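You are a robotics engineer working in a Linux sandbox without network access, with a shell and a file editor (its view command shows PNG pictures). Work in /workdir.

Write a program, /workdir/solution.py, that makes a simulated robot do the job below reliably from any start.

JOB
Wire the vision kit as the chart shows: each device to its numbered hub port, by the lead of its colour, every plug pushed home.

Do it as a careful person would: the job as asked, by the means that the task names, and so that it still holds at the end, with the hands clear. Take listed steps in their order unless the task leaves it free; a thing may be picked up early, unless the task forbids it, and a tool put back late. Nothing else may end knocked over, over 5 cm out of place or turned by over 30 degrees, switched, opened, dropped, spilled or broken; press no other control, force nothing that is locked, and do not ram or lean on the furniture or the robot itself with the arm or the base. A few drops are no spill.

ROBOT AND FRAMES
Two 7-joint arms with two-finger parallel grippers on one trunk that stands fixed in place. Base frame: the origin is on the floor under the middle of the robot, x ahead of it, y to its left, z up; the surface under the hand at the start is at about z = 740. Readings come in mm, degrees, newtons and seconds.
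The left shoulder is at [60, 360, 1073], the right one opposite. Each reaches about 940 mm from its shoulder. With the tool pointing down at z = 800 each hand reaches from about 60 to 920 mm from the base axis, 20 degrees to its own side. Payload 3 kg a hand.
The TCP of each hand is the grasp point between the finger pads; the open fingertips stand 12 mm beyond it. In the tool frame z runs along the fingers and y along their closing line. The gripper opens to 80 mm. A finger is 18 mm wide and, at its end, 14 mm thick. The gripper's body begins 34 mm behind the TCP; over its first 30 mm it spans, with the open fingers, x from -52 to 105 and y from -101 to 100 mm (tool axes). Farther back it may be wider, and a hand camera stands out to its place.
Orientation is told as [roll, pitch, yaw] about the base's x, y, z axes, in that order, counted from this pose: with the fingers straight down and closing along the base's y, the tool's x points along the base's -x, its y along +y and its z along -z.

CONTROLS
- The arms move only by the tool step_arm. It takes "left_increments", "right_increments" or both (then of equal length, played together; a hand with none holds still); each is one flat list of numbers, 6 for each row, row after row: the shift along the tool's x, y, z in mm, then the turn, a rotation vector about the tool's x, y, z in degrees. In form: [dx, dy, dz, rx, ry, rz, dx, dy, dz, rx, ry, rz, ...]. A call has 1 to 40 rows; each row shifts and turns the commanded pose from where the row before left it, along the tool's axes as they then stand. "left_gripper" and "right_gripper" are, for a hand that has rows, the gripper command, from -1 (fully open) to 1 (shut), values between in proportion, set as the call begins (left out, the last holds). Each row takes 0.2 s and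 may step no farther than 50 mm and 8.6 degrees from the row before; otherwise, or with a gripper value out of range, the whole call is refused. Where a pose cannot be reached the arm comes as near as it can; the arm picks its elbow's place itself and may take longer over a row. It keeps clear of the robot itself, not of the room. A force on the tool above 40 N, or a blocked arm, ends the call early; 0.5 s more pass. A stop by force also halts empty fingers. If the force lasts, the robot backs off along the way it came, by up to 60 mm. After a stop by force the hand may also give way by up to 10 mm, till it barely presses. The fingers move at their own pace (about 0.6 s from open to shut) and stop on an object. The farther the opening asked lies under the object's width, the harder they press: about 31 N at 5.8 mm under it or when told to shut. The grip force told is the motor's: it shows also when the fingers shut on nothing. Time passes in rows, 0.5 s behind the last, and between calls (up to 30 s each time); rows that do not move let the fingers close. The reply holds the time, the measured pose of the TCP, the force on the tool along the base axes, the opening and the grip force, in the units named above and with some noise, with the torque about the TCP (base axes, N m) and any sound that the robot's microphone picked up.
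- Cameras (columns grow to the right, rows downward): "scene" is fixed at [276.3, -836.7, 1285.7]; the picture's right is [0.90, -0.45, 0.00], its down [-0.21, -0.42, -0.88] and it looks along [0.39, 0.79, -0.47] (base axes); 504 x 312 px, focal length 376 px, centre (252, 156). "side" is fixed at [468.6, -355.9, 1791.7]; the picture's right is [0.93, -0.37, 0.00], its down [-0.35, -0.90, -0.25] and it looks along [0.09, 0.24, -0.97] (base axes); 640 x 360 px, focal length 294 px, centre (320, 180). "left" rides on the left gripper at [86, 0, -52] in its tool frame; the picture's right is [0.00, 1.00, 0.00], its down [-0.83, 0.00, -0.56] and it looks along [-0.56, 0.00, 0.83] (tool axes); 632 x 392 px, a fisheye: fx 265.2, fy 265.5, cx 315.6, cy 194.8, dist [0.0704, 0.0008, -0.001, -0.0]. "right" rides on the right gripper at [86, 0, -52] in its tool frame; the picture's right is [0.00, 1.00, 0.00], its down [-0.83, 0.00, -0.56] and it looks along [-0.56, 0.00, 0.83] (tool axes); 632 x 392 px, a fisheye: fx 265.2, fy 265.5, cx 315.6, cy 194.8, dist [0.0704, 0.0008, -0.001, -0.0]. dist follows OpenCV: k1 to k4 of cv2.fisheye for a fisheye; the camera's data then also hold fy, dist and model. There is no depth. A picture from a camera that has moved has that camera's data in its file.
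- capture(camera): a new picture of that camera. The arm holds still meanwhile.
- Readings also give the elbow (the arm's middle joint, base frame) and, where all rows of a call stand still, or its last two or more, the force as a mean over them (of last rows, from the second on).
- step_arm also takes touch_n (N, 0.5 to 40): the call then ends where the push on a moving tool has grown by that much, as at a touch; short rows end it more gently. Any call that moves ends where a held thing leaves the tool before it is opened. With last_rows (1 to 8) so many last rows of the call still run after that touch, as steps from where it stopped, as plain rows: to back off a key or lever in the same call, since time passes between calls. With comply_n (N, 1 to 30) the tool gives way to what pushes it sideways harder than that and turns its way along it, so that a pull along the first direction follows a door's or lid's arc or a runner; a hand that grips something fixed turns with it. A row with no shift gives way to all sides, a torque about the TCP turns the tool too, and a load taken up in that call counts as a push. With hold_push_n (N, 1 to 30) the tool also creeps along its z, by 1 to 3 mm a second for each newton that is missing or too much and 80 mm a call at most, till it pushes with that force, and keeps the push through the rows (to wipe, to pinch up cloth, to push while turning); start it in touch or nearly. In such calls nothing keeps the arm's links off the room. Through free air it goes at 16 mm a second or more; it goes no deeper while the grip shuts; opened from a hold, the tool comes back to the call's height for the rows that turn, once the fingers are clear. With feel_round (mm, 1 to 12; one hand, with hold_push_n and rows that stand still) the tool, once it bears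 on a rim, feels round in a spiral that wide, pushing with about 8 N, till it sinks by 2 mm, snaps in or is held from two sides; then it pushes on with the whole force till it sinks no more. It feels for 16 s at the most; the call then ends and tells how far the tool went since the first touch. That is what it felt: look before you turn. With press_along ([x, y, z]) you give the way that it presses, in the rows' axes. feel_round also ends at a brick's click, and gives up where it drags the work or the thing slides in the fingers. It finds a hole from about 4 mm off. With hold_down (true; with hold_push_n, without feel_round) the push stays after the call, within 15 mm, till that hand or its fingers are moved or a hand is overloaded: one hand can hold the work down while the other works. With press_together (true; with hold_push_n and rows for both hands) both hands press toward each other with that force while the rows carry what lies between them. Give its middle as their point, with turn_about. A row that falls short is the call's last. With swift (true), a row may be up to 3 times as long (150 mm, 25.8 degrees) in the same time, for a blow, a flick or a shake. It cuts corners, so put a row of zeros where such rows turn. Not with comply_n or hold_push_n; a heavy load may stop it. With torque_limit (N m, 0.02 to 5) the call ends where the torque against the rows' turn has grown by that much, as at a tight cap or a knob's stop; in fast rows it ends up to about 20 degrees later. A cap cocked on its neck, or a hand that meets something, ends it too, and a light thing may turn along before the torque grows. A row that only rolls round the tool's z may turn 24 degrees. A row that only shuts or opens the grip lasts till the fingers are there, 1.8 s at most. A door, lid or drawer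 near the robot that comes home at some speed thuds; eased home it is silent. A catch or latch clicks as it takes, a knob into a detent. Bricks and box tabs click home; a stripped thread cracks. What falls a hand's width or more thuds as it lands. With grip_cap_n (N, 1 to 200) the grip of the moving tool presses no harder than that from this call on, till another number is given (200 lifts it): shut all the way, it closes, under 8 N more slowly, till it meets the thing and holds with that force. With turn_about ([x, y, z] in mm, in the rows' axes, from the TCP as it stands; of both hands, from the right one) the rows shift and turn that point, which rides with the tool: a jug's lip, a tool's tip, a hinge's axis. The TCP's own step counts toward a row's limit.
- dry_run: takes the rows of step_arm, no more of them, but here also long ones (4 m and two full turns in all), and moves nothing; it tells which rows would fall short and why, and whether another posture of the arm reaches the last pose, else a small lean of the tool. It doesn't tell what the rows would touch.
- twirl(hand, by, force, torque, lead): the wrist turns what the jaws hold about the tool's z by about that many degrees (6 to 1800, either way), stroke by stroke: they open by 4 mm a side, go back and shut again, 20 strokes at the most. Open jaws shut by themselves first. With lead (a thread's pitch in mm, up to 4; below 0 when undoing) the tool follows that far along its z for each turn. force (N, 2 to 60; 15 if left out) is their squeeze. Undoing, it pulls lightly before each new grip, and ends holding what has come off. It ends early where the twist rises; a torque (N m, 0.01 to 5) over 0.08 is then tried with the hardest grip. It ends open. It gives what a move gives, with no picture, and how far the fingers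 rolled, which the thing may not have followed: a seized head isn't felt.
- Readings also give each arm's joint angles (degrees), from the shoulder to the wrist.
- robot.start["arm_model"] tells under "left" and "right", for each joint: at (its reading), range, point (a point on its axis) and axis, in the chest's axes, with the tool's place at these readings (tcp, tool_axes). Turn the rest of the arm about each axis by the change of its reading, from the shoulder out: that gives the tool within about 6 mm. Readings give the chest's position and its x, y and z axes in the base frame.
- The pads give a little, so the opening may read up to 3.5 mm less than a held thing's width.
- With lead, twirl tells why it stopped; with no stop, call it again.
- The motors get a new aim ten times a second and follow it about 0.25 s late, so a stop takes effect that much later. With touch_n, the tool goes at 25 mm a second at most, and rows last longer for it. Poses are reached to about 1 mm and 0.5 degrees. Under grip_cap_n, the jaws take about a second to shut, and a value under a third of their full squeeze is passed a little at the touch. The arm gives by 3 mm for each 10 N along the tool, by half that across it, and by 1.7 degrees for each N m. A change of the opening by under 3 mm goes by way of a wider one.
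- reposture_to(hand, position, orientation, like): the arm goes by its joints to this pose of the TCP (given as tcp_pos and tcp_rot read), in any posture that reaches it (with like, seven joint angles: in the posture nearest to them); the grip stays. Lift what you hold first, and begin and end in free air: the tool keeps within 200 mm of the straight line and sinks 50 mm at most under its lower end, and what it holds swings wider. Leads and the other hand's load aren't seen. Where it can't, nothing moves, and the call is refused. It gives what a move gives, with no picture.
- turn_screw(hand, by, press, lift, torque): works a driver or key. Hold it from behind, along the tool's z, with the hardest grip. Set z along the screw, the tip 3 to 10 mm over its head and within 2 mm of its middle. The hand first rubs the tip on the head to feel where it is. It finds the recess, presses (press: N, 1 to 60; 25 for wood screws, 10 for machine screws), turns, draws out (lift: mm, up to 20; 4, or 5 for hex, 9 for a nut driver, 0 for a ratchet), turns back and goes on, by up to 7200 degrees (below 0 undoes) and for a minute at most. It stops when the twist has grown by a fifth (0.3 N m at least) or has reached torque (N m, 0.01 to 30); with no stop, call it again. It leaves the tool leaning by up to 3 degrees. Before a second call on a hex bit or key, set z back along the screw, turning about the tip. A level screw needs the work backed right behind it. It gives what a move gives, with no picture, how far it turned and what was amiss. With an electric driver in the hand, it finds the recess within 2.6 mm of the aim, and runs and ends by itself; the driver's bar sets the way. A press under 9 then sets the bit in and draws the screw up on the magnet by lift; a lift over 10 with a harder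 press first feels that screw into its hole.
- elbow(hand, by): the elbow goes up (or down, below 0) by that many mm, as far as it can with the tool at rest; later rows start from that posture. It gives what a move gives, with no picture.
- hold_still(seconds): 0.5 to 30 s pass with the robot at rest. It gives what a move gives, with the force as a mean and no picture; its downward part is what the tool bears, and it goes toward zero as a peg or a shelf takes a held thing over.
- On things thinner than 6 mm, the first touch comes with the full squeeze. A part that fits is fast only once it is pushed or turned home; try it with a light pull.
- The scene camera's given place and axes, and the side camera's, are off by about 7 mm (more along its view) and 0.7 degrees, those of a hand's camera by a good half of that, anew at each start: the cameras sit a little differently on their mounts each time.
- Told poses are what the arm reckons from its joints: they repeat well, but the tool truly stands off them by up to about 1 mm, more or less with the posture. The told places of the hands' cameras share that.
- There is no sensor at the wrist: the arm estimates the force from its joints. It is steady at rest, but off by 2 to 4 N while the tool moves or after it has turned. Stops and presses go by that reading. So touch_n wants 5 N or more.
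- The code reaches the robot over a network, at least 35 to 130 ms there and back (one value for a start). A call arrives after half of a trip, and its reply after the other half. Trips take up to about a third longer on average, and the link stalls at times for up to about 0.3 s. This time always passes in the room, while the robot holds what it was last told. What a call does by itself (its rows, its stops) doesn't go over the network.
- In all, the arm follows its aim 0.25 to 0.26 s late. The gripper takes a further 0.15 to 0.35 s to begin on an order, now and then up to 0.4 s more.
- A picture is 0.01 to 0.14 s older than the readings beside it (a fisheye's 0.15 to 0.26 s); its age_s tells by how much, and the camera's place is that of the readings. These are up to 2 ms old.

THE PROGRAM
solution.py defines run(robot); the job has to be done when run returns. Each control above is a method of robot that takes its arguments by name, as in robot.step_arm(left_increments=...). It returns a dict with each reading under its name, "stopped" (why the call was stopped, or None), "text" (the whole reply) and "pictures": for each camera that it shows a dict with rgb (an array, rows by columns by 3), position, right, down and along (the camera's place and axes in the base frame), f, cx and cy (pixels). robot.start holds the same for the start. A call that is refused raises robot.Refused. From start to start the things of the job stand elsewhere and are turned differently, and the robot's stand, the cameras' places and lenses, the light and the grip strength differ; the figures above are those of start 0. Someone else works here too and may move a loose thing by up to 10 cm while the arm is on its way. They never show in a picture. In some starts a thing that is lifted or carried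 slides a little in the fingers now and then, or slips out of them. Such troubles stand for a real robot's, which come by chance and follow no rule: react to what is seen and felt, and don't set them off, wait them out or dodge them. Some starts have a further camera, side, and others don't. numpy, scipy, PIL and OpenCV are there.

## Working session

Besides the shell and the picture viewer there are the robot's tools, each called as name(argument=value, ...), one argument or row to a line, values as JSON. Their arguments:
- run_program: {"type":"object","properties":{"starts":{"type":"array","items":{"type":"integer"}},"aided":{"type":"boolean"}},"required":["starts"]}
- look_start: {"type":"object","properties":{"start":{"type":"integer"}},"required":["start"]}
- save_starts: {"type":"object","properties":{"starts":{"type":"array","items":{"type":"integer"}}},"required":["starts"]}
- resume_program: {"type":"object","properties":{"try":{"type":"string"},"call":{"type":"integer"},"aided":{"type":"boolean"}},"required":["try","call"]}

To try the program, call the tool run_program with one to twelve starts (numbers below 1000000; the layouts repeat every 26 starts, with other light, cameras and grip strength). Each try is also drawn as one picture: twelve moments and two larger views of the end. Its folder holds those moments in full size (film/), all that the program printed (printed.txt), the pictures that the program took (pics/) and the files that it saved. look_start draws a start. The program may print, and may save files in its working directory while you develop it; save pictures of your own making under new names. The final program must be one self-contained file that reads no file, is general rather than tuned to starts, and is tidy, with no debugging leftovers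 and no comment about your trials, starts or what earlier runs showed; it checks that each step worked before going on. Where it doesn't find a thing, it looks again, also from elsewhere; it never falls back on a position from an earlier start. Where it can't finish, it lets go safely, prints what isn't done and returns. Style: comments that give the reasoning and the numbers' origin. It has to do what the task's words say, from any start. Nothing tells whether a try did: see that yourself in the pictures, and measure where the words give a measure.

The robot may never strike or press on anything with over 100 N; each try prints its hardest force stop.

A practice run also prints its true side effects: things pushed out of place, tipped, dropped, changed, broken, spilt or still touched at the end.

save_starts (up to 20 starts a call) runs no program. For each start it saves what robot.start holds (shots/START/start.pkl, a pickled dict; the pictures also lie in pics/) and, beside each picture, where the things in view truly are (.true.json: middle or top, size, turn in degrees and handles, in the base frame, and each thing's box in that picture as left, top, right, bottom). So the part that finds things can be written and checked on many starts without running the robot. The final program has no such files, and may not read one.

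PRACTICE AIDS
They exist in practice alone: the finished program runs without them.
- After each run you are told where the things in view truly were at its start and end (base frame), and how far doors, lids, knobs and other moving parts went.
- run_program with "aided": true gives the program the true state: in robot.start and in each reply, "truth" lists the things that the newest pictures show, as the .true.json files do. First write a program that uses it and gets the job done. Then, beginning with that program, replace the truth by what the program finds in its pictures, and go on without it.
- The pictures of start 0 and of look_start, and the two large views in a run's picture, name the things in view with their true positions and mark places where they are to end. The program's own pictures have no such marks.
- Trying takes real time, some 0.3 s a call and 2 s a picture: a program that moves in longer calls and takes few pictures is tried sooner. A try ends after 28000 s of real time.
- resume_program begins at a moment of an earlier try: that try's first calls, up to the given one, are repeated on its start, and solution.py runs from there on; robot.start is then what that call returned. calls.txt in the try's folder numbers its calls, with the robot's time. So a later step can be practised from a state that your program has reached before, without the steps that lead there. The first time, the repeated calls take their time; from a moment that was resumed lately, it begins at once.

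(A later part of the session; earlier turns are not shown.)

```bash
cd /workdir/dev && cat src/10_head.py src/70_plan.py
```

```text
"""Wire the vision kit as its chart shows.

The program finds the row of devices, calibrates both hand cameras, and reads the chart against
the devices' name plates. Then it repeats: look at a lead, choose one action (plug in, lay a
plug down elsewhere, or tow the lead by its cord), do it, and check it. At the end it looks at
all twelve sockets again.

Lengths are in mm, angles in degrees. All planning is in the kit's frame: the origin lies on the
table under the middle of the hub's face, x points into the sockets, y to the left and z up.
Sizes of the kit and the leads were measured in calibrated pictures; those of the hand come from
the robot's description and from pictures of one hand taken by the other.
"""
import itertools
from collections import Counter, namedtuple
from functools import cached_property

import cv2
import numpy as np
from scipy import ndimage
from scipy.optimize import least_squares, linear_sum_assignment
from scipy.spatial import cKDTree
from scipy.spatial.transform import Rotation

# --------------------------------------------------------------------------------------------
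# The things
# --------------------------------------------------------------------------------------------

TABLE_Z = 740.0        # as the task tells it; refined from the sockets' height
BENCH_DEPTH = 285.0    # table top in front of the kit
SOCKET_Z = 45.0
DEVICES = {"LIGHT A": 340.0, "CAMERA": 255.0, "INFEED": 170.0,
           "OUTFEED": -170.0, "ENCODER": -255.0, "LIGHT B": -340.0}
PORTS = {f"HUB {n}": 34.0 * (3.5 - n) for n in range(1, 7)}
SOCKETS = {**DEVICES, **PORTS}    # name: y

# A plug's own frame sits in the middle of its square body, with x toward the pin.
PLUG_HALF = np.array([13.0, 6.5, 6.5])
PIN_LENGTH = 9.5
BOOT_END = -24.0
CORD_RADIUS = 2.2
CORD_LENGTH = 360.0

# Hue and saturation once a picture is balanced so that the table is grey.
TINTS = {"red": (4, 0.75), "yellow": (47, 0.79), "green": (136, 0.60), "blue": (218, 0.75),
         "purple": (275, 0.51), "orange": (23, 0.80), "teal": (180, 0.58)}
COLOURS = ("red", "yellow", "green", "blue", "purple", "white")


def box(x, y, z):
    """An axis-parallel box as its low and high corner, from three ranges."""
    return np.sort(np.array([x, y, z], float), axis=1).T


def kit_parts():
    """The fixed kit as (box, colours of lead that cannot be told from that part)."""
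    light = [((-1, 24), 15, (28, 123), {"white"})]
    bodies = {
        "LIGHT A": light,
        "LIGHT B": light,
        "CAMERA": [((0, 42), 21, (28, 77), set()), ((6, 38), 8, (77, 123), set()),
                   ((9, 35), 16, (77, 123), set())],
        "INFEED": [((0, 34), 12, (28, 82), {"blue", "red", "purple"})],
        "OUTFEED": [((0, 34), 12, (28, 82), {"red", "yellow"})],
        "ENCODER": [((0, 45), 15, (28, 58), {"white"}), ((2, 56), 27, (58, 88), set()),
                    ((25, 33), 4, (88, 108), {"white"})]}
    stand = [((-1, 61), 37, (0, 4), {"white"}), ((43, 55), 34, (4, 8), {"white"}),
             ((0, 4), 33, (0, 28), {"white"}), ((4, 26), 13, (0, 28), {"white"})]
    parts = [(box((0, 88), (-109, 109), (0, 16)), set()),
             (box((0, 88), (-109, 109), (16, 79)), {"white"}),
             (box((6, 88), (-132, 132), (0, 8)), {"white"})]
    for name, y in DEVICES.items():
        parts += [(box(x, (y - half, y + half), z), alike)
                  for x, half, z, alike in stand + bodies[name]]
    return parts


PLUG_BOX = box((BOOT_END, PLUG_HALF[0] + PIN_LENGTH), (-7, 7), (-7, 7))
KIT_PARTS = kit_parts()
KIT_BOXES = np.array([part for part, _ in KIT_PARTS])

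# The hand, in tool axes. First the outline that the camera sees of a shut finger's rubber pad.
PAD_EDGES = np.array([[(8.8, 2.5, 9.5), (8.8, 9.5, 9.5)], [(8.8, 9.7, 9.5), (8.8, 9.8, -5.8)],
                      [(8.8, 8.8, -5.8), (-8.8, 8.8, -5.8)], [(-8.8, 8.5, -5.8), (-8.8, 2, -5.8)]])
PAD_BACK, FINGERTIP = -5.8, 12.0
HAND_BOXES = np.array([
    box((-20, 20), (-102, 102), (-110, -34)),     # gripper body
    box((-52, -20), (-18, 18), (-78, -41)),       # block opposite the camera
    box((-46, 46), (-60, 60), (-190, -95)),       # flange
    box((20, 80), (-6, 6), (-92, -64)),           # camera bracket
    box((73, 107), (-13, 13), (-76, -55)),        # camera, a cube standing on its edge
    box((84, 96), (-13, 13), (-55, -45))])
FULL_OPENING = 80.0


def finger_boxes(opening):
    """Both fingers at this opening: the 14 mm tip, then the shank, which widens to 26 mm."""
    half = opening / 2
    steps = [(9, 0, 14.5, (PAD_BACK, FINGERTIP)), (9.5, 7, 20, (-13, PAD_BACK)),
             (11, 10, 26, (-36, -13))]
    return np.array([box((-x, x), (side * (half + inner), side * (half + outer)), z)
                     for x, inner, outer, z in steps for side in (-1, 1)])


class Trouble(Exception):
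    """The job cannot go on."""


# --------------------------------------------------------------------------------------------
# Geometry
# --------------------------------------------------------------------------------------------

X, Y, Z = np.eye(3)


def turn(vector):
    """Rotation matrix of a rotation vector."""
    return cv2.Rodrigues(np.radians(np.asarray(vector, float)))[0]


def wrap(angle):
    return (angle + 180.0) % 360.0 - 180.0


def heading(vector):
    return np.degrees(np.arctan2(vector[..., 1], vector[..., 0]))


def length(vector):
    return np.linalg.norm(vector, axis=-1)


def unit(vector):
    return vector / (length(vector)[..., None] + 1e-9)


def lattice(*ranges):
    """All combinations of the ranges' values, one in each row."""
    return np.stack(np.meshgrid(*ranges, indexing="ij"), -1).reshape(-1, len(ranges)).astype(float)


class Pose:
    """A frame given by its origin and its axes (columns) in an outer frame."""

    def __init__(self, at=(0, 0, 0), axes=np.eye(3)):
        self.at = np.array(at, float)
        self.axes = np.array(axes, float)

    def __matmul__(self, inner):
        return Pose(self.outer(inner.at), self.axes @ inner.axes)

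    def outer(self, points):
        return np.asarray(points) @ self.axes.T + self.at

    def inner(self, points):
        return (np.asarray(points) - self.at) @ self.axes

    def inverse(self):
        return Pose(self.inner(np.zeros(3)), self.axes.T)

    def shifted(self, by):
        return Pose(self.at + by, self.axes)

    def at_height(self, z):
        return self.shifted((z - self.at[2]) * Z)

    def turn_to(self, other):
        return Rotation.from_matrix(self.axes.T @ other.axes).as_rotvec(degrees=True)

    def steps_to(self, other, shift, angle):
        """Poses on the straight way to the other one, at most so many mm and degrees apart."""
        way, spin = other.at - self.at, self.turn_to(other)
        count = max(1, int(np.ceil(max(length(way) / shift, length(spin) / angle))))
        return [Pose(self.at + way * k / count, self.axes @ turn(spin * k / count))
                for k in range(1, count + 1)]


def tool_pose(at, yaw=0.0, tilt=0.0):
    """The tool with its camera behind it, facing `yaw`, its fingers swung forward by `tilt`."""
    return Pose(at, turn(yaw * Z) @ turn(-tilt * Y) @ np.diag([-1.0, 1.0, -1.0]))


def seat_of(socket):
    """The middle of a plug that is pushed home."""
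    return np.array([-PLUG_HALF[0], SOCKETS[socket], SOCKET_Z])


def ray_span(origin, rays, bounds):
    """Where rays enter and leave boxes; a ray misses if it would leave before it enters."""
    rays = np.where(np.abs(rays) < 1e-6, 1e-6, rays)
    low, high = (bounds[..., 0, :] - origin) / rays, (bounds[..., 1, :] - origin) / rays
    return np.minimum(low, high).max(-1), np.maximum(low, high).min(-1)


def grown(boxes, margin):
    return boxes + np.array([[-margin], [margin]])


def gap(pose, boxes, fixed):
    """The least gap between boxes that ride with the pose and fixed ones (separating axes)."""
    own = pose.axes.T
    axes = np.concatenate([np.eye(3), own, unit(np.cross(np.eye(3)[:, None], own)).reshape(9, 3)])
    apart = np.abs((pose.outer(boxes.mean(1)) @ axes.T)[:, None] - fixed.mean(1) @ axes.T)
    sizes = (np.ptp(boxes, axis=1) @ np.abs(own @ axes.T))[:, None] + np.ptp(fixed, axis=1) @ np.abs(axes.T)
    return (apart - sizes / 2).max(-1).min()


# --------------------------------------------------------------------------------------------
# Choosing an action
# --------------------------------------------------------------------------------------------

CARRY_Z = 80.0      # a held plug clears the seated ones and their cords
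AISLE_X = -70.0     # the hand, facing the kit, can run along the row here
SWEEP_Z = 200.0     # a trailing cord clears what lies on the table
HANG_Z = 440.0      # a lead that hangs from one plug clears the wired cords
TRAIL = 280.0       # how far to the side of a carried plug its twin trails
STAND_OFF = 17.0    # from the seat to where a plug is lowered: its pin, and 7.5 mm of doubt
RELEASE_OPENING = 20.0
SPAN = 350.0        # the farthest that a plug is taken from its seated twin
SIDE_LIMIT = 570.0  # no plug is laid nearer than this to the table's ends, at 640

# pose and opening of the hand; held: the plug's pose in the tool frame, None for a cord.
Grasp = namedtuple("Grasp", "cost hand pose opening held")
# route: the hand's poses after the grasp; socket: where they lead, None for the table.
Plan = namedtuple("Plan", "cost plug grasp route socket")
# hoist: whether the whole lead is to be lifted on the way, or its other plug left to trail.
Task = namedtuple("Task", "cost plug socket hoist")


def lane_of(device):
    """The y at which a lead can wait for its turn: the outermost ones beyond the row's ends."""
    return 2 * DEVICES[device] - 145 * np.sign(DEVICES[device])


def lowest(tilt):
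    """The TCP's height with the fingertips 1.4 mm above the table, clear of the arm's error."""
    return 1.4 + FINGERTIP * np.cos(np.radians(tilt)) + 9 * abs(np.sin(np.radians(tilt)))


def jaw_boxes(opening):
    """The fingers and the room that they sweep as they shut."""
    boxes = finger_boxes(opening)[1::2]
    boxes[:, 0, 1] = -boxes[:, 1, 1]
    return boxes


def along(poses, shift=12, angle=8):
    """Closely spaced poses on the way through these."""
    return [step for first, last in itertools.pairwise(poses)
            for step in first.steps_to(last, shift, angle)]


def knee(plug):
    """Where the plug's stiff leg meets the lead's middle bend, 150 mm down the cord."""
    cord = np.vstack([plug.pose.at, plug.cord[:31]])
    return cord[-1] + unit(cord[-1] - cord[0]) * 5 * (32 - len(cord))


def is_left(plug, plugs):
    """Whether this plug must go to the left of its twin if the lead is not to curl.

    Followed from the left plug, the cord bends counterclockwise. If too little of it is seen,
    the plugs' own places decide.
    """
    def bend(end):
        cord = np.vstack([end.pose.at, end.cord[:55:3]])
        return wrap(np.diff(heading(np.diff(cord, axis=0)))).sum()

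    score = bend(plug)
    for twin in plugs:
        if twin is not plug:
            left = plug.pose.axes[:, 1] + twin.pose.axes[:, 1] + Y / 2
            score += (wrap(heading(plug.pose.axes[:, 0]) - heading(twin.pose.axes[:, 0])) - bend(twin)
                      + 40 * np.sign((plug.pose.at - twin.pose.at) @ left))
    return score > 0


class Clutter:
    """The bits of lead that lie round one plug, without that plug and a stretch of its cord."""

    def __init__(self, leads, colour, own):
        stretch = cKDTree(own[:, :2])
        keep = [(lead, (stretch.query(lead.points[:, :2])[0] > 8) | (lead.colour != colour))
                for lead in leads.values()]
        points = np.concatenate([lead.points[kept] for lead, kept in keep])
        radii = np.concatenate([lead.radii[kept] for lead, kept in keep])
        # A lead gives a dense line of points; lone ones are mismatches.
        dense = cKDTree(points).query(points, 4)[0][:, -1] < 6
        self.points, self.radii = points[dense], np.clip(radii[dense], CORD_RADIUS, PLUG_HALF[1])
        self.tree = cKDTree(self.points[:, :2])

    def room(self, places):
        """The distance from places to the nearest bit, seen from above."""
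        return self.tree.query(places[..., :2])[0]

    def pressed(self, pose, boxes, margin, depth=0.0):
        """How many bits the boxes push down by more than `depth` as they sink to the pose."""
        near = self.tree.query_ball_point(pose.at[:2], 1.3 * np.abs(boxes[..., :2]).max() + 15)
        swell = (self.radii[near] + margin)[:, None, None, None] * [[-1], [1]]
        enter, leave = ray_span(pose.inner(self.points[near])[:, None], -pose.axes[2], boxes + swell)
        return np.sum((leave > np.maximum(enter, depth)).any(1))

    def lies_on(self, pose):
        """Whether a cord runs over the plug at that pose, so that it would be lifted too."""
        x, y, z = pose.inner(self.points).T
        return np.sum((x > BOOT_END) & (x < PLUG_HALF[0] + 4) & (np.abs(y) < 6) & (z > 4)) > 3


class Planner:
    """Finds the cheapest next action for one lead. A cost of 1 is a slight extra risk."""

    def __init__(self, job, leads, colour):
        self.job, self.leads, self.colour = job, leads, colour
        self.fixed = np.array([*KIT_BOXES, *(PLUG_BOX + seat_of(socket) for socket in job.seated)])
        self.anchors = [seat_of(socket) for socket in job.wiring[colour] if socket in job.seated]
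        self.sockets = sorted(job.empty_sockets(colour), key=SOCKETS.get)
        self.plugs = leads[colour].plugs[:len(self.sockets)]

    def best(self):
        """Do what is due if that can be done well; else bring the lead to where it can."""
        if self.colour in self.job.in_the_way:
            actions = {self.set_aside: 0, self.tow: 5, self.lay: 6}
        elif self.anchors:
            actions = {self.plug_in: 0, self.lay: 5, self.tow: 6}
        else:
            actions = {self.plug_in: 0, self.draw_out: 4, self.lay: 5, self.tow: 6, self.set_aside: 8}
        tasks = sorted(map(self.task, self.plugs), key=lambda task: task.cost)
        plans = []
        for (action, cost), task in itertools.product(actions.items(), tasks):
            cost += tasks[0].cost if action == self.set_aside else task.cost
            if all(plan.cost > cost for plan in plans) and (plan := action(task)):
                plans.append(plan._replace(cost=plan.cost + cost))
        log("    plans", [(round(float(t.cost), 1), t.socket, t.hoist) for t in tasks], [(round(float(p.cost), 1), dev_kind(p), int(p.plug.pose.at[1])) for p in plans])  #DEV
        return min(plans, key=lambda plan: plan.cost, default=None)

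    def task(self, plug):
        """Where that plug is to go, and how, so that its twin comes to lie in the open."""
        if self.anchors:
            return Task(0, plug, self.sockets[0], False)
        side, socket = (-1, self.sockets[1]) if is_left(plug, self.plugs) else (1, self.sockets[0])
        others = Clutter(self.leads, self.colour, self.leads[self.colour].points)
        # A hoisted plug swings, so it may come down anywhere along this stretch.
        spots = lattice([-150], SOCKETS[socket] + side * np.arange(140, TRAIL, 20))
        tasks = [Task(2 + np.maximum(50 - others.room(spots), 0).mean() / 4, plug, socket, True)]
        for x, y, _ in (twin.pose.at for twin in self.plugs if twin is not plug):
            aside = side * (y - SOCKETS[socket])
            if 120 < aside < (np.inf if x < -10 else TRAIL):
                spots = lattice([x], SOCKETS[socket] + side * np.linspace(min(aside, TRAIL), aside, 20))
                tasks.append(Task(max(35 - others.room(spots).min(), 0) / 8, plug, socket, False))
        return min(tasks, key=lambda task: task.cost)

    def clutter(self, plug, cord_points=12):
        axis = plug.pose.outer(lattice(range(-20, 21, 5), [0], [0]))
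        return Clutter(self.leads, self.colour, np.vstack([axis, plug.cord[:cord_points]]))

    def fits(self, hand, poses, opening, margin=4.0):
        """Whether the arm reaches all poses, with the hand clear of the kit and seated plugs."""
        boxes = np.concatenate([HAND_BOXES, finger_boxes(opening)])
        return all(hand.reaches(pose) and gap(pose, boxes, self.fixed) >= margin for pose in poses)

    def landing_cost(self, hand, pose, opening, clutter):
        """The cost of lowering the hand to the table at that pose; infinite if it can't be."""
        jaws = jaw_boxes(opening)
        if not self.fits(hand, [pose], opening):
            return np.inf
        caught = clutter.pressed(pose, jaws, 1.0) + clutter.pressed(pose, HAND_BOXES, 0, 20) / 3
        column = (pose.at_height(z) for z in range(35, 140, 20))
        if caught > 2 + self.job.daring or not self.fits(hand, column, opening):
            return np.inf
        return (caught / 3 + min(clutter.pressed(pose, jaws, 5.0) / 15, 1)
                + min(clutter.pressed(pose, HAND_BOXES, 0, 6) / 30, 1.5)
                + 0.7 * (not self.fits(hand, [pose], opening, 8.0)))

    def grasps(self, options, clutter):
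        """Those of the (cost, pose, opening, held) options that a hand can take, cheapest first."""
        grasps = []
        for (cost, pose, opening, held), hand in itertools.product(options, self.job.hands):
            cost += self.landing_cost(hand, pose, opening, clutter) + 0.3 * (hand is not self.job.hand)
            # If a lead still lies where it was taken before, that grasp did no good.
            cost += sum(1.5 + 1.5 * (length(pose.turn_to(tried)) < 8)
                        for tried in self.job.tried if length(pose.at - tried.at) < 10)
            if cost < np.inf:
                grasps.append(Grasp(cost, hand, pose, opening, held))
        return sorted(grasps, key=lambda grasp: grasp.cost)

    def plug_grasps(self, plug, clutter, tilts, facings, ahead):
        """Grasps after which the plug's middle lies so far ahead of the TCP.

        Shutting fingers turn a plug that lies askew, and it slides forward by 0 to 7 mm.
        """
        options = []
        yaw = heading(plug.pose.axes[:, 0])
        for tilt, facing, skew, play in itertools.product(
                tilts, facings, (0, -12, 12, -24, 24, -36, 36, -48, 48), (13, 7)):
            slide = np.interp(abs(skew), (12, 25, 35), (0, 2, 3.5))
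            at = plug.pose.at - (ahead - slide) * turn(yaw * Z)[:, 0]
            at[2] = lowest(tilt) + max(at[2] - PLUG_HALF[2] - 0.5, 0)
            pose = tool_pose(at, yaw + facing + skew, tilt)
            square = plug_pose(at - (lowest(tilt) - PLUG_HALF[2]) * Z, yaw + skew) @ Pose(ahead * X)
            cost = (skew / 36) ** 2 + (wrap(yaw + facing + skew) / 110) ** 2 + 0.5 * (play < 10)
            options.append((cost + 0.1 * tilts.index(tilt), pose,
                            2 * PLUG_HALF[1] + play + 0.42 * abs(skew), pose.inverse() @ square))
        return self.grasps(options, clutter)

    def seating(self, hand, held, socket):
        """The hand's pose when the held plug is home, or None if it doesn't fit there.

        At the tall lights the hand is rolled outward till its block passes beside them.
        """
        roll = -32 * np.sign(SOCKETS[socket]) * socket.startswith("LIGHT")
        home = Pose(seat_of(socket), turn(roll * X)) @ held.inverse()
        return home if self.fits(hand, [home], RELEASE_OPENING, 1.5) else None

    def plug_in(self, task):
        """Take the plug straight to its socket.

        With the fingers swung forward by 25 to 28 degrees the gripper stays behind the kit's
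        face, and the camera still clears the table.
        """
        plug, socket, clutter = task.plug, task.socket, self.clutter(task.plug)
        if abs(plug.pose.axes[2, 0]) > 0.1 or (clutter.lies_on(plug.pose) and not self.job.daring):
            return None
        for grasp in (grasp for tilt, ahead in ((25, 8.5), (28, 10.5))
                      for grasp in self.plug_grasps(plug, clutter, [tilt], [0], ahead)):
            home = self.seating(grasp.hand, grasp.held, socket)
            if home is None:
                continue
            way = self.carrying(grasp, task)
            if self.fits(grasp.hand, along(way, 25), RELEASE_OPENING):
                ready = home.shifted(-STAND_OFF * X)
                return Plan(grasp.cost, plug, grasp, [*way, ready.at_height(CARRY_Z), ready], socket)
        return None

    def carrying(self, grasp, task):
        """The hand's poses from the grasp to the aisle before the socket.

        A hoisted lead is brought down in an arc, so that its other plug trails on a taut cord.
        """
        (x, y, _), goal = grasp.pose.at, SOCKETS[task.socket]
        if self.anchors:
            places = [(min(x, AISLE_X), y, CARRY_Z)]
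        elif task.hoist:
            side = 1 if task.socket == self.sockets[0] else -1
            places = [(-120, y, HANG_Z)] + [
                (AISLE_X - 30 * np.cos(angle), goal + side * 370 * (1 - np.sin(angle)),
                 CARRY_Z + (HANG_Z - CARRY_Z) * np.cos(angle)) for angle in np.radians([0, 22, 45, 67])]
        else:
            places = [(-110, y, SWEEP_Z), (-110, goal, SWEEP_Z)]
        return [grasp.pose.at_height(CARRY_Z if self.anchors else TRAVEL_Z),
                *(Pose(at, grasp.held.axes.T) for at in [*places, (AISLE_X, goal, CARRY_Z)])]

    def cord_grasps(self, plug, k, clutter):
        """Grasps of the cord at its k-th point behind the plug."""
        at, yaw = plug.cord[k], heading(plug.cord[k - 2] - plug.cord[k + 2])
        return self.grasps(
            [(abs(skew) / 50 + tilt / 30 + (wrap(yaw + facing + skew) / 130) ** 2,
              tool_pose([*at[:2], max(lowest(tilt), at[2])], yaw + facing + skew, tilt),
              18 + 0.3 * abs(skew), None)
             for tilt, facing, skew in lattice((0, 12), (0, 180), (0, -25, 25, -45, 45))], clutter)

    def set_aside(self, task):
        """Lift the whole lead by its middle, and lay it in its lane with the plugs forward.

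        Dragged there, it would hook the others. The hand draws back as it comes down, so that
        both legs trail side by side and no loop stands up round a finger.
        """
        plug, lane = task.plug, lane_of(self.job.wiring[self.colour][0])
        options = [(grasp.cost + abs(k - 34) / 3, k, grasp)
                   for k in range(24, min(len(plug.cord) - 2, 37))
                   for grasp in self.cord_grasps(plug, k, self.clutter(plug, k + 6))]
        for cost, k, grasp in sorted(options, key=lambda option: option[0]):
            across = 90 if is_left(plug, self.plugs) else -90
            axes = turn((across - heading(plug.cord[k - 2] - plug.cord[k + 2])) * Z) @ grasp.pose.axes
            hanging = 215 + 5 * abs(k - 34)
            landing, top = 0 if abs(lane) > 480 else -110, hanging + 45
            route = [grasp.pose.at_height(hanging / 2), *(Pose(at, axes) for at in (
                (-140, grasp.pose.at[1], top), (-140, lane, top), (landing, lane, hanging + 15),
                (-230, lane, hanging / 2), (-250, lane, 30), (-250, lane, lowest(12))))]
            route[-1].at[2] = min(route[-1].at[2], grasp.pose.at[2])
            if self.fits(grasp.hand, along(route, 25), RELEASE_OPENING):
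                log("      sort", k, across)  #DEV
                return Plan(cost, plug, grasp, route, None)
        return None

    def spot_costs(self, socket, places, yaws, clutter):
        """How bad it would be to have the plug for that socket lie at these places and headings."""
        x, y, _ = places.T
        ways = np.column_stack([np.cos(np.radians(yaws)), np.sin(np.radians(yaws)), 0 * x])
        room = np.minimum(clutter.room(places - 8 * ways), clutter.room(places + 15 * ways) + 12)
        # The gripper is 204 mm wide: the more a plug points aside, the farther out it must lie.
        too_near = x + 45 + 0.7 * np.minimum(np.abs(yaws), 90)
        costs = (np.maximum(40 - room, 0) / 6 + np.maximum(too_near, 0) / 15 + (yaws / 100) ** 2
                 + np.maximum(-170 - x, 0) / 25)
        for anchor in self.anchors:
            costs[length(places - anchor) > SPAN] = np.inf
        costs[np.abs(y) > SIDE_LIMIT] = np.inf
        seat = seat_of(socket)
        hands = [hand for hand in self.job.hands if hand.reaches(tool_pose(seat, 0, 25))]
        for k in np.flatnonzero(costs < np.inf):
            if not any(hand.reaches(tool_pose(places[k] - 25 * hand.side * Y, yaws[k] * 0.75, 25))
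                       for hand in hands):
                costs[k] += 4 + abs(y[k] - seat[1]) / 60
        return costs

    def shift_costs(self, task, places, yaws, clutter):
        """The costs of shifting the plug there. If it sprang back before, it is to go farther."""
        shifts = length(places - task.plug.pose.at)
        too_short = 25 * (1 + min(self.job.shifts[self.colour], 3)) - shifts
        return (self.spot_costs(task.socket, places, yaws, clutter)
                + np.maximum(too_short, 0) / 12 + shifts / 150)

    def shift(self, plug, clutter, options):
        """The cheapest of the (cost, grasp, shift, turn) options that can be carried out."""
        for cost, grasp, shift, angle in sorted(options, key=lambda option: option[0]):
            goal = Pose(grasp.pose.at + shift, turn(angle * Z) @ grasp.pose.axes)
            if cost + self.landing_cost(grasp.hand, goal, RELEASE_OPENING, clutter) == np.inf:
                continue
            # The lower a lead is carried, the less it lifts of what lies across it.
            for z in (25, 50, CARRY_Z):
                route = [grasp.pose.at_height(max(z, grasp.pose.at[2])), goal.at_height(z), goal]
                way = along(route[:2])
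                loads = [pose @ grasp.held for pose in way if grasp.held]
                if (self.fits(grasp.hand, way, RELEASE_OPENING)
                        and all(gap(load, PLUG_BOX[None], self.fixed) > 0 for load in loads)
                        and (z == CARRY_Z or all(clutter.pressed(pose, jaw_boxes(13), 2) < 3
                                                 for pose in way))):
                    return Plan(cost, plug, grasp, route, None)
        return None

    def any_grasps(self, plug, clutter):
        """A choice of grasps any way round, for a plug that is only to be shifted."""
        if abs(plug.pose.axes[2, 0]) > 0.6 or (clutter.lies_on(plug.pose) and not self.job.daring):
            return []
        grasps = self.plug_grasps(plug, clutter, [12, 25, 0], [0, 180], 4.0)
        return grasps[::len(grasps) // 8 + 1]

    def draw_out(self, task):
        """Pull a plug that lies beside the row outward; its cord may run behind the devices."""
        plug, clutter = task.plug, self.clutter(task.plug)
        x, y, _ = plug.pose.at
        if x < -10 or not 370 < abs(y) < SIDE_LIMIT - 50:
            return None
        return self.shift(plug, clutter, [(grasp.cost / 2, grasp, (np.sign(y) * SIDE_LIMIT - y) * Y, 0)
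                                          for grasp in self.any_grasps(plug, clutter)])

    def lay(self, task):
        """Lay the plug down where it is easier to take.

        However it is let go, a plug comes to point away from its knee, and one that is pushed
        toward the knee springs back.
        """
        clutter = self.clutter(task.plug)
        grasps = self.any_grasps(task.plug, clutter)
        places = lattice(range(-190, -50, 15), task.plug.pose.at[1] + np.arange(-300, 301, 15),
                         [PLUG_HALF[2]])
        legs = places - knee(task.plug)
        pushed = length(task.plug.pose.at - knee(task.plug)) - length(legs)
        costs = self.shift_costs(task, places, heading(legs), clutter) + np.maximum(pushed, 0) / 25
        options = []
        for grasp, k in itertools.product(grasps, np.argsort(costs)[:150]):
            lying = grasp.pose @ grasp.held
            angle = wrap(heading(legs[k]) - heading(lying.axes[:, 0]))
            options += [(grasp.cost / 2 + costs[k] + abs(askew) / 30, grasp, places[k] - lying.at,
                         angle + askew) for askew in (0, -30, 30)]
        return self.shift(task.plug, clutter, options)

    def tow(self, task):
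        """Draw a plug that the fingers can't get at into the open by its cord."""
        plug, plans = task.plug, []
        for k in range(3, min(len(plug.cord) - 2, 38), 3):
            at, clutter = plug.cord[k], self.clutter(plug, k + 10)
            grasps = self.cord_grasps(plug, k, clutter)
            if not grasps:
                continue
            leg = (plug.pose.at - at) * [1, 1, 0]
            asides, lengths = lattice(range(-90, 91, 15), (35, 55, 80, 110)).T
            shifts = np.array([turn(aside * Z) @ unit(-leg) for aside in asides]) * lengths[:, None]
            # The stiff leg trails like a rod: it swings in behind the pull along a tractrix.
            swings = asides - 2 * np.degrees(np.arctan(
                np.tan(np.radians(asides / 2)) * np.exp(-lengths / (length(leg) + 40))))
            places = plug.pose.at - leg + shifts + [turn(swing * Z) @ leg for swing in swings]
            yaws = wrap(heading(plug.pose.axes[:, 0]) + swings)
            costs = (self.shift_costs(task, places, yaws, clutter) + (asides / 90) ** 2
                     + np.maximum(50 - BENCH_DEPTH - (at + shifts)[:, 0], 0) / 8)
            for anchor in self.anchors:
                # The rest of the cord must stay slack, or it pulls the seated plug out.
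                costs[length(at + shifts - anchor) > CORD_LENGTH - 5 * k] = np.inf
            plans.append(self.shift(plug, clutter, [
                (grasp.cost + cost + k / 20, grasp, shift, swing)
                for grasp in grasps[:4] for cost, shift, swing in zip(costs, shifts, swings)]))
        return min(filter(None, plans), key=lambda plan: plan.cost, default=None)
```

```bash
cd /workdir/dev && cat src/80_job.py
```

```text
# --------------------------------------------------------------------------------------------
# Doing the job
# --------------------------------------------------------------------------------------------

MOST_ACTIONS = 60    # twelve are needed at the least
PUSH_N = 20.0        # a plug snaps home with less


class Job:
    """What is known of the kit and the leads, and the steps that wire them."""

    def __init__(self, robot):
        # Until the kit is found, its frame only says which part of a picture is table.
        x, y, _ = np.mean([robot.start[f"{name}_tcp_pos"] for name in ("left", "right")], axis=0)
        self.hands = [Hand(robot, name, Pose([x + 230, y, TABLE_Z])) for name in ("left", "right")]
        self.first_views = [View(hand, robot.start["pictures"][hand.name]) for hand in self.hands]
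        self.hand = None     # the one at work; the other is parked
        self.wiring = {}     # colour: its two sockets
        self.seated = {}     # socket: colour of the plug in it
        self.loose = {}      # colour: where its loose plugs were last seen
        self.in_the_way = set()    # colours of the leads that are yet to be set aside
        self.tried = []      # the hand's pose at each grasp so far
        self.shifts = Counter()    # colour: how often it was shifted since a plug of it went in
        self.daring = 0      # bits of other leads that the fingers may brush; grows when stuck

    def use(self, hand):
        if hand is not self.hand:
            for other in self.hands:
                if other is not hand:
                    other.park()
            self.hand = hand
        return hand

    def empty_sockets(self, colour):
        return [socket for socket in self.wiring[colour] if socket not in self.seated]

    # ---- Getting ready

    def find_kit(self):
        views = self.first_views
        for shift in ((0, 120, 40), (0, -240, 0), (80, 120, 40), None):
            found = locate_kit(views)
            if found:
                kit = self.hands[0].kit @ found
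                for hand in self.hands:
                    hand.kit = kit
                return
            if shift:
                views = [hand.look_from(hand.pose().shifted(shift))
                         for hand in self.hands[::np.sign(shift[1])]]
        raise Trouble("the kit was not found")

    def calibrate_hand(self, hand):
        """Look at the sockets on the hand's side from four places, and calibrate on them."""
        self.use(hand)
        for nudge in ((0, 0, 0), (-15, 30, 15), (-30, -25, 30)):
            spots = [tool_pose(np.add((x, hand.side * y, z), nudge), 0, tilt) for x, y, z, tilt in
                     ((-110, 200, 150, 10), (-60, 300, 100, 25), (-60, 180, 100, 25), (-60, 60, 100, 25))]
            views = [hand.look_from(spot) for spot in spots]
            before = hand.kit, hand.mount
            if calibrate(hand, views):
                return views
            hand.kit, hand.mount = before
        raise Trouble(f"the {hand.name} camera could not be calibrated")

    def read_wiring(self, views):
        """Read the name plates, then the chart, until two readings of it agree."""
        plates, readings = read_plates(views), []
        for z in (130, 80):
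            plates = plates or read_plates([
                self.use(hand).look_from(tool_pose((-70, hand.side * y, z), 0, 20))
                for hand in self.hands for y in (340, 255, 170)])
        if not plates:
            raise Trouble("the name plates could not be read")
        for hand in self.hands:
            for x, y, z in ((0, 70, 290), (0, 20, 300), (-40, 130, 310), (30, 50, 320), (-70, 0, 300)):
                self.use(hand).rise()
                chart = read_chart(hand.look_from(tool_pose((x, hand.side * y, z), 0, 45)))
                if chart and chart in readings:
                    self.wiring = {colour: (plates[name], port) for colour, (name, port) in chart.items()}
                    return
                readings.append(chart)
        raise Trouble("the chart could not be read")

    # ---- Looking at the leads

    def scan(self, x, y):
        """All leads, as three views round that spot of the table show them."""
        base_y = self.hand.kit.outer([x, y, 0])[1]
        hand = self.use(max(self.hands, key=lambda h: h.side * base_y + 70 * (h is self.hand)))
        hand.rise()
        # The camera is 86 mm behind the TCP and sees forward from straight below itself.
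        x, y = np.clip(x + 10, -200, -45), np.clip(y, -480, 480)
        views = []
        for back, aside in ((0, 55), (90, 0), (0, -55)):
            pose = tool_pose((x - back, y + hand.side * aside, TRAVEL_Z))
            while not hand.reaches(pose):
                pose = pose.shifted([-5, 5 * hand.side, 0])
            views.append(hand.look_from(pose, opening=FULL_OPENING))
        hand.unwind()
        leads = {colour: Lead(views, colour) for colour in self.wiring}
        for socket, colour in list(self.seated.items()):
            if abs(SOCKETS[socket] - y) < 150 and not leads[colour].fills(socket):
                log("LOST", socket)  #DEV
                del self.seated[socket]
        return leads

    def note_plugs(self, lead, y):
        """Bring up to date where the lead's plugs lie within the range of a scan."""
        elsewhere = [at for at in self.loose.get(lead.colour, []) if abs(at[1] - y) > 170]
        here = [plug.pose.at for plug in lead.plugs]
        elsewhere = [at for at in elsewhere if all(length(at - seen) > 25 for seen in here)]
        self.loose[lead.colour] = (here + elsewhere)[:len(self.empty_sockets(lead.colour))]

    def survey(self):
        """Look over the whole row, from the working hand's end."""
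        for y in self.hand.side * np.array([310, 105, -105, -310]):
            for colour, lead in self.scan(-70, y).items():
                if self.empty_sockets(colour):
                    self.note_plugs(lead, y)

    def find(self, colour):
        """A scan that shows the lead's loose plugs from near by, or None.

        One plug is enough: if its twin is hidden, moving the one will bring out the other.
        """
        known = self.loose.get(colour) or [seat_of(socket) for socket in self.empty_sockets(colour)]
        spot = np.mean(known, axis=0)[:2]
        search = sorted(lattice((-60, -200), range(-450, 451, 180)), key=lambda at: length(at - spot))
        for x, y in [spot, *search]:
            leads = self.scan(x, y)
            self.note_plugs(leads[colour], y)
            if leads[colour].plugs:
                middle = np.mean(self.loose[colour], axis=0)
                if abs(middle[1] - y) > 70 or abs(min(middle[0], -55) - min(x, -55)) > 70:
                    leads = self.scan(*middle[:2])
                    self.note_plugs(leads[colour], middle[1])
            if leads[colour].plugs:
                return leads
        return None

    def order(self):
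        """The unfinished leads, the most urgent first.

        They are wired from the hub outward, so each one's second plug lies outside the cords
        wired so far. Of two that are as far out, the one with farther to go is first.
        """
        def rank(colour):
            lane = lane_of(self.wiring[colour][0])
            way = max((abs(at[1] - lane) for at in self.loose[colour]), default=0)
            if colour in self.in_the_way:
                return 0, way
            return len(self.empty_sockets(colour)), abs(lane), -self.shifts[colour], -way

        return sorted(filter(self.empty_sockets, self.wiring), key=rank)

    def lies_aside(self, lead):
        """Whether the lead's plugs and legs lie beyond the ends of the row."""
        side = np.sign(DEVICES[self.wiring[lead.colour][0]])
        return all(side * at[1] > 410 for plug in lead.plugs for at in (plug.pose.at, knee(plug)))

    # ---- Handling them

    def take(self, plan, lead):
        """Lower the hand and shut it. True if it holds the plug or cord."""
        _, hand, pose, opening, held = plan.grasp
        self.use(hand)
        self.tried.append(pose)
        view = hand.look_from(pose.at_height(TRAVEL_Z), pose.at_height(pose.at[2] + 75), opening=opening)
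        target = plan.plug.pose.outer(PLUG_CORE) if held else plan.plug.cord[length(plan.plug.cord - pose.at) < 20]
        depths = view.depth_in(lead.colour, target)
        log("    hover", np.nanmean(depths), np.mean(depths < -2.5), np.isnan(depths).mean())  #DEV
        if np.mean(depths < -2.5) > 0.3:
            return False    # it has been moved since the scan
        if not (hand.move(pose.shifted(22 * Z), speed=70) and hand.move(pose, speed=25, touch_n=9)):
            log("    blocked at", hand.pose().at - pose.at, hand.reading("force"))  #DEV
            if length(hand.pose().at - pose.at) > 2.5:
                return False
        log("    down", hand.pose().at - pose.at, hand.reading("force"))  #DEV
        if hand.pose().at[2] > pose.at[2] + 0.3:
            hand.move(pose, rest=1, touch_n=9)
        hand.grip(0)
        log("    grip", hand.opening(), hand.reading("finger_force"), hand.pose().at - pose.at, hand.reading("force"))  #DEV
        return hand.holds(held)

    def let_go(self):
        """Open a little, and wider above the cords, so that nothing is hooked or lifted."""
        hand = self.hand
        in_the_open = abs(hand.pose().at[1]) > 480
        hand.grip(min(max(50 if in_the_open else RELEASE_OPENING, hand.opening() + 4), FULL_OPENING))
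        hand.move(hand.pose().shifted(20 * Z), speed=60)
        hand.move(hand.pose().shifted(40 * Z), speed=50, opening=min(hand.opening() + 14, FULL_OPENING))
        hand.rise()

    def set_down(self, route):
        """Carry what is held along the route, and let go where it touches the table."""
        hand = self.hand
        if len(route) == 7 and DEV_FILM: route = dev_hoist(hand, route)  #DEV
        if not hand.move(*route[:-1], speed=90):
            route = [hand.pose().at_height(route[-1].at[2])]
        log("    carried", hand.opening())  #DEV
        if hand.opening() > 1:
            hand.move(route[-1].shifted(1.5 * Z), speed=25, touch_n=8)
        self.let_go()

    def push_home(self, plan):
        """Carry the plug to its socket, feel for the hole and push. True if it snapped in."""
        hand, ready = plan.grasp.hand, plan.route[-1]
        if not (hand.move(*plan.route[:-1], speed=120) and hand.holds(plan.grasp.held)):
            return False
        for reach in (4, 8):
            if not (hand.move(ready, speed=50) and hand.holds(plan.grasp.held)):
                return False
            hand.look()  #DEV
            hand.play([STILL_ROW] * 3, hold_push_n=PUSH_N, feel_round=reach,
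                      press_along=ready.axes[0].tolist())
            log("    push", hand.pose().at - ready.at - STAND_OFF * X, hand.opening(), hand.reading("force"), [v for k, v in hand.reply.items() if "first touch" in k])  #DEV
            if hand.heard("snap"):
                return True
        return False

    def put_back(self, plan):
        """Lay a plug that didn't go in where it came from, to take it afresh."""
        hand = plan.grasp.hand
        back = hand.pose().shifted(-20 * X)
        self.set_down([back, back.at_height(CARRY_Z), plan.route[1], plan.route[0], plan.grasp.pose])

    def act(self, colour):
        """Do one thing toward wiring that lead. False if nothing can be done for it now."""
        leads = self.find(colour)
        if leads and colour in self.in_the_way and (self.lies_aside(leads[colour]) or self.shifts[colour] > 5):
            dev_scene(self, leads, colour, None)  #DEV
            self.in_the_way.remove(colour)
            self.shifts[colour] = 0
            return True
        plan = leads and Planner(self, leads, colour).best()
        if leads: dev_scene(self, leads, colour, plan)  #DEV
        if not plan:
            return False
        hand, place = plan.grasp.hand, plan.plug.pose.at
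        if not self.take(plan, leads[colour]):
            log("FAILED take")  #DEV
            self.let_go()
            return True
        self.loose[colour] = [at for at in self.loose[colour] if at is not place]
        if plan.socket and self.push_home(plan):
            self.seated[plan.socket] = colour
            self.shifts[colour] = 0
            hand.grip(RELEASE_OPENING)
            hand.move(hand.pose().shifted([-20, 0, 60]), speed=80)
            return True
        if plan.socket:
            log("FAILED push")  #DEV
            self.put_back(plan)
        else:
            self.shifts[colour] += 1
            self.set_down(plan.route)
        self.loose[colour] = [hand.pose().outer(plan.grasp.pose.inner(place)) * [1, 1, 0]]
        return True

    def wire(self):
        self.find_kit()
        self.read_wiring([view for hand in self.hands[::-1] for view in self.calibrate_hand(hand)])
        self.survey()
        # The outermost devices' leads come last; till then they would be buried or run over.
        self.in_the_way = {colour for colour, (device, _) in self.wiring.items()
                           if abs(DEVICES[device]) == max(DEVICES.values())}
        for _ in range(MOST_ACTIONS):
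            if not self.order():
                self.survey()
                if not self.order():
                    return
            log("order", self.order())  #DEV
            if any(self.act(colour) for colour in self.order()):
                self.daring = 0
            elif self.daring > 40:
                raise Trouble("the remaining plugs were not found or cannot be reached")
            else:
                self.daring += 15
        raise Trouble("too many attempts failed")

    def finish(self):
        """Let go of what is held, clear the hands, and tell what isn't done."""
        for hand in self.hands:
            hand.park()
        missing = [f"{colour} plug in {socket}"
                   for colour in self.wiring for socket in self.empty_sockets(colour)]
        if missing or not self.wiring:
            print("Not done:", ", ".join(missing) or "no lead is wired")
        else:
            print("All twelve plugs are home as the chart shows.")


def run(robot):
    job = Job(robot)
    try:
        job.wire()
    except (Trouble, robot.Refused) as trouble:
        print("Stopped:", trouble)
    job.finish()
```

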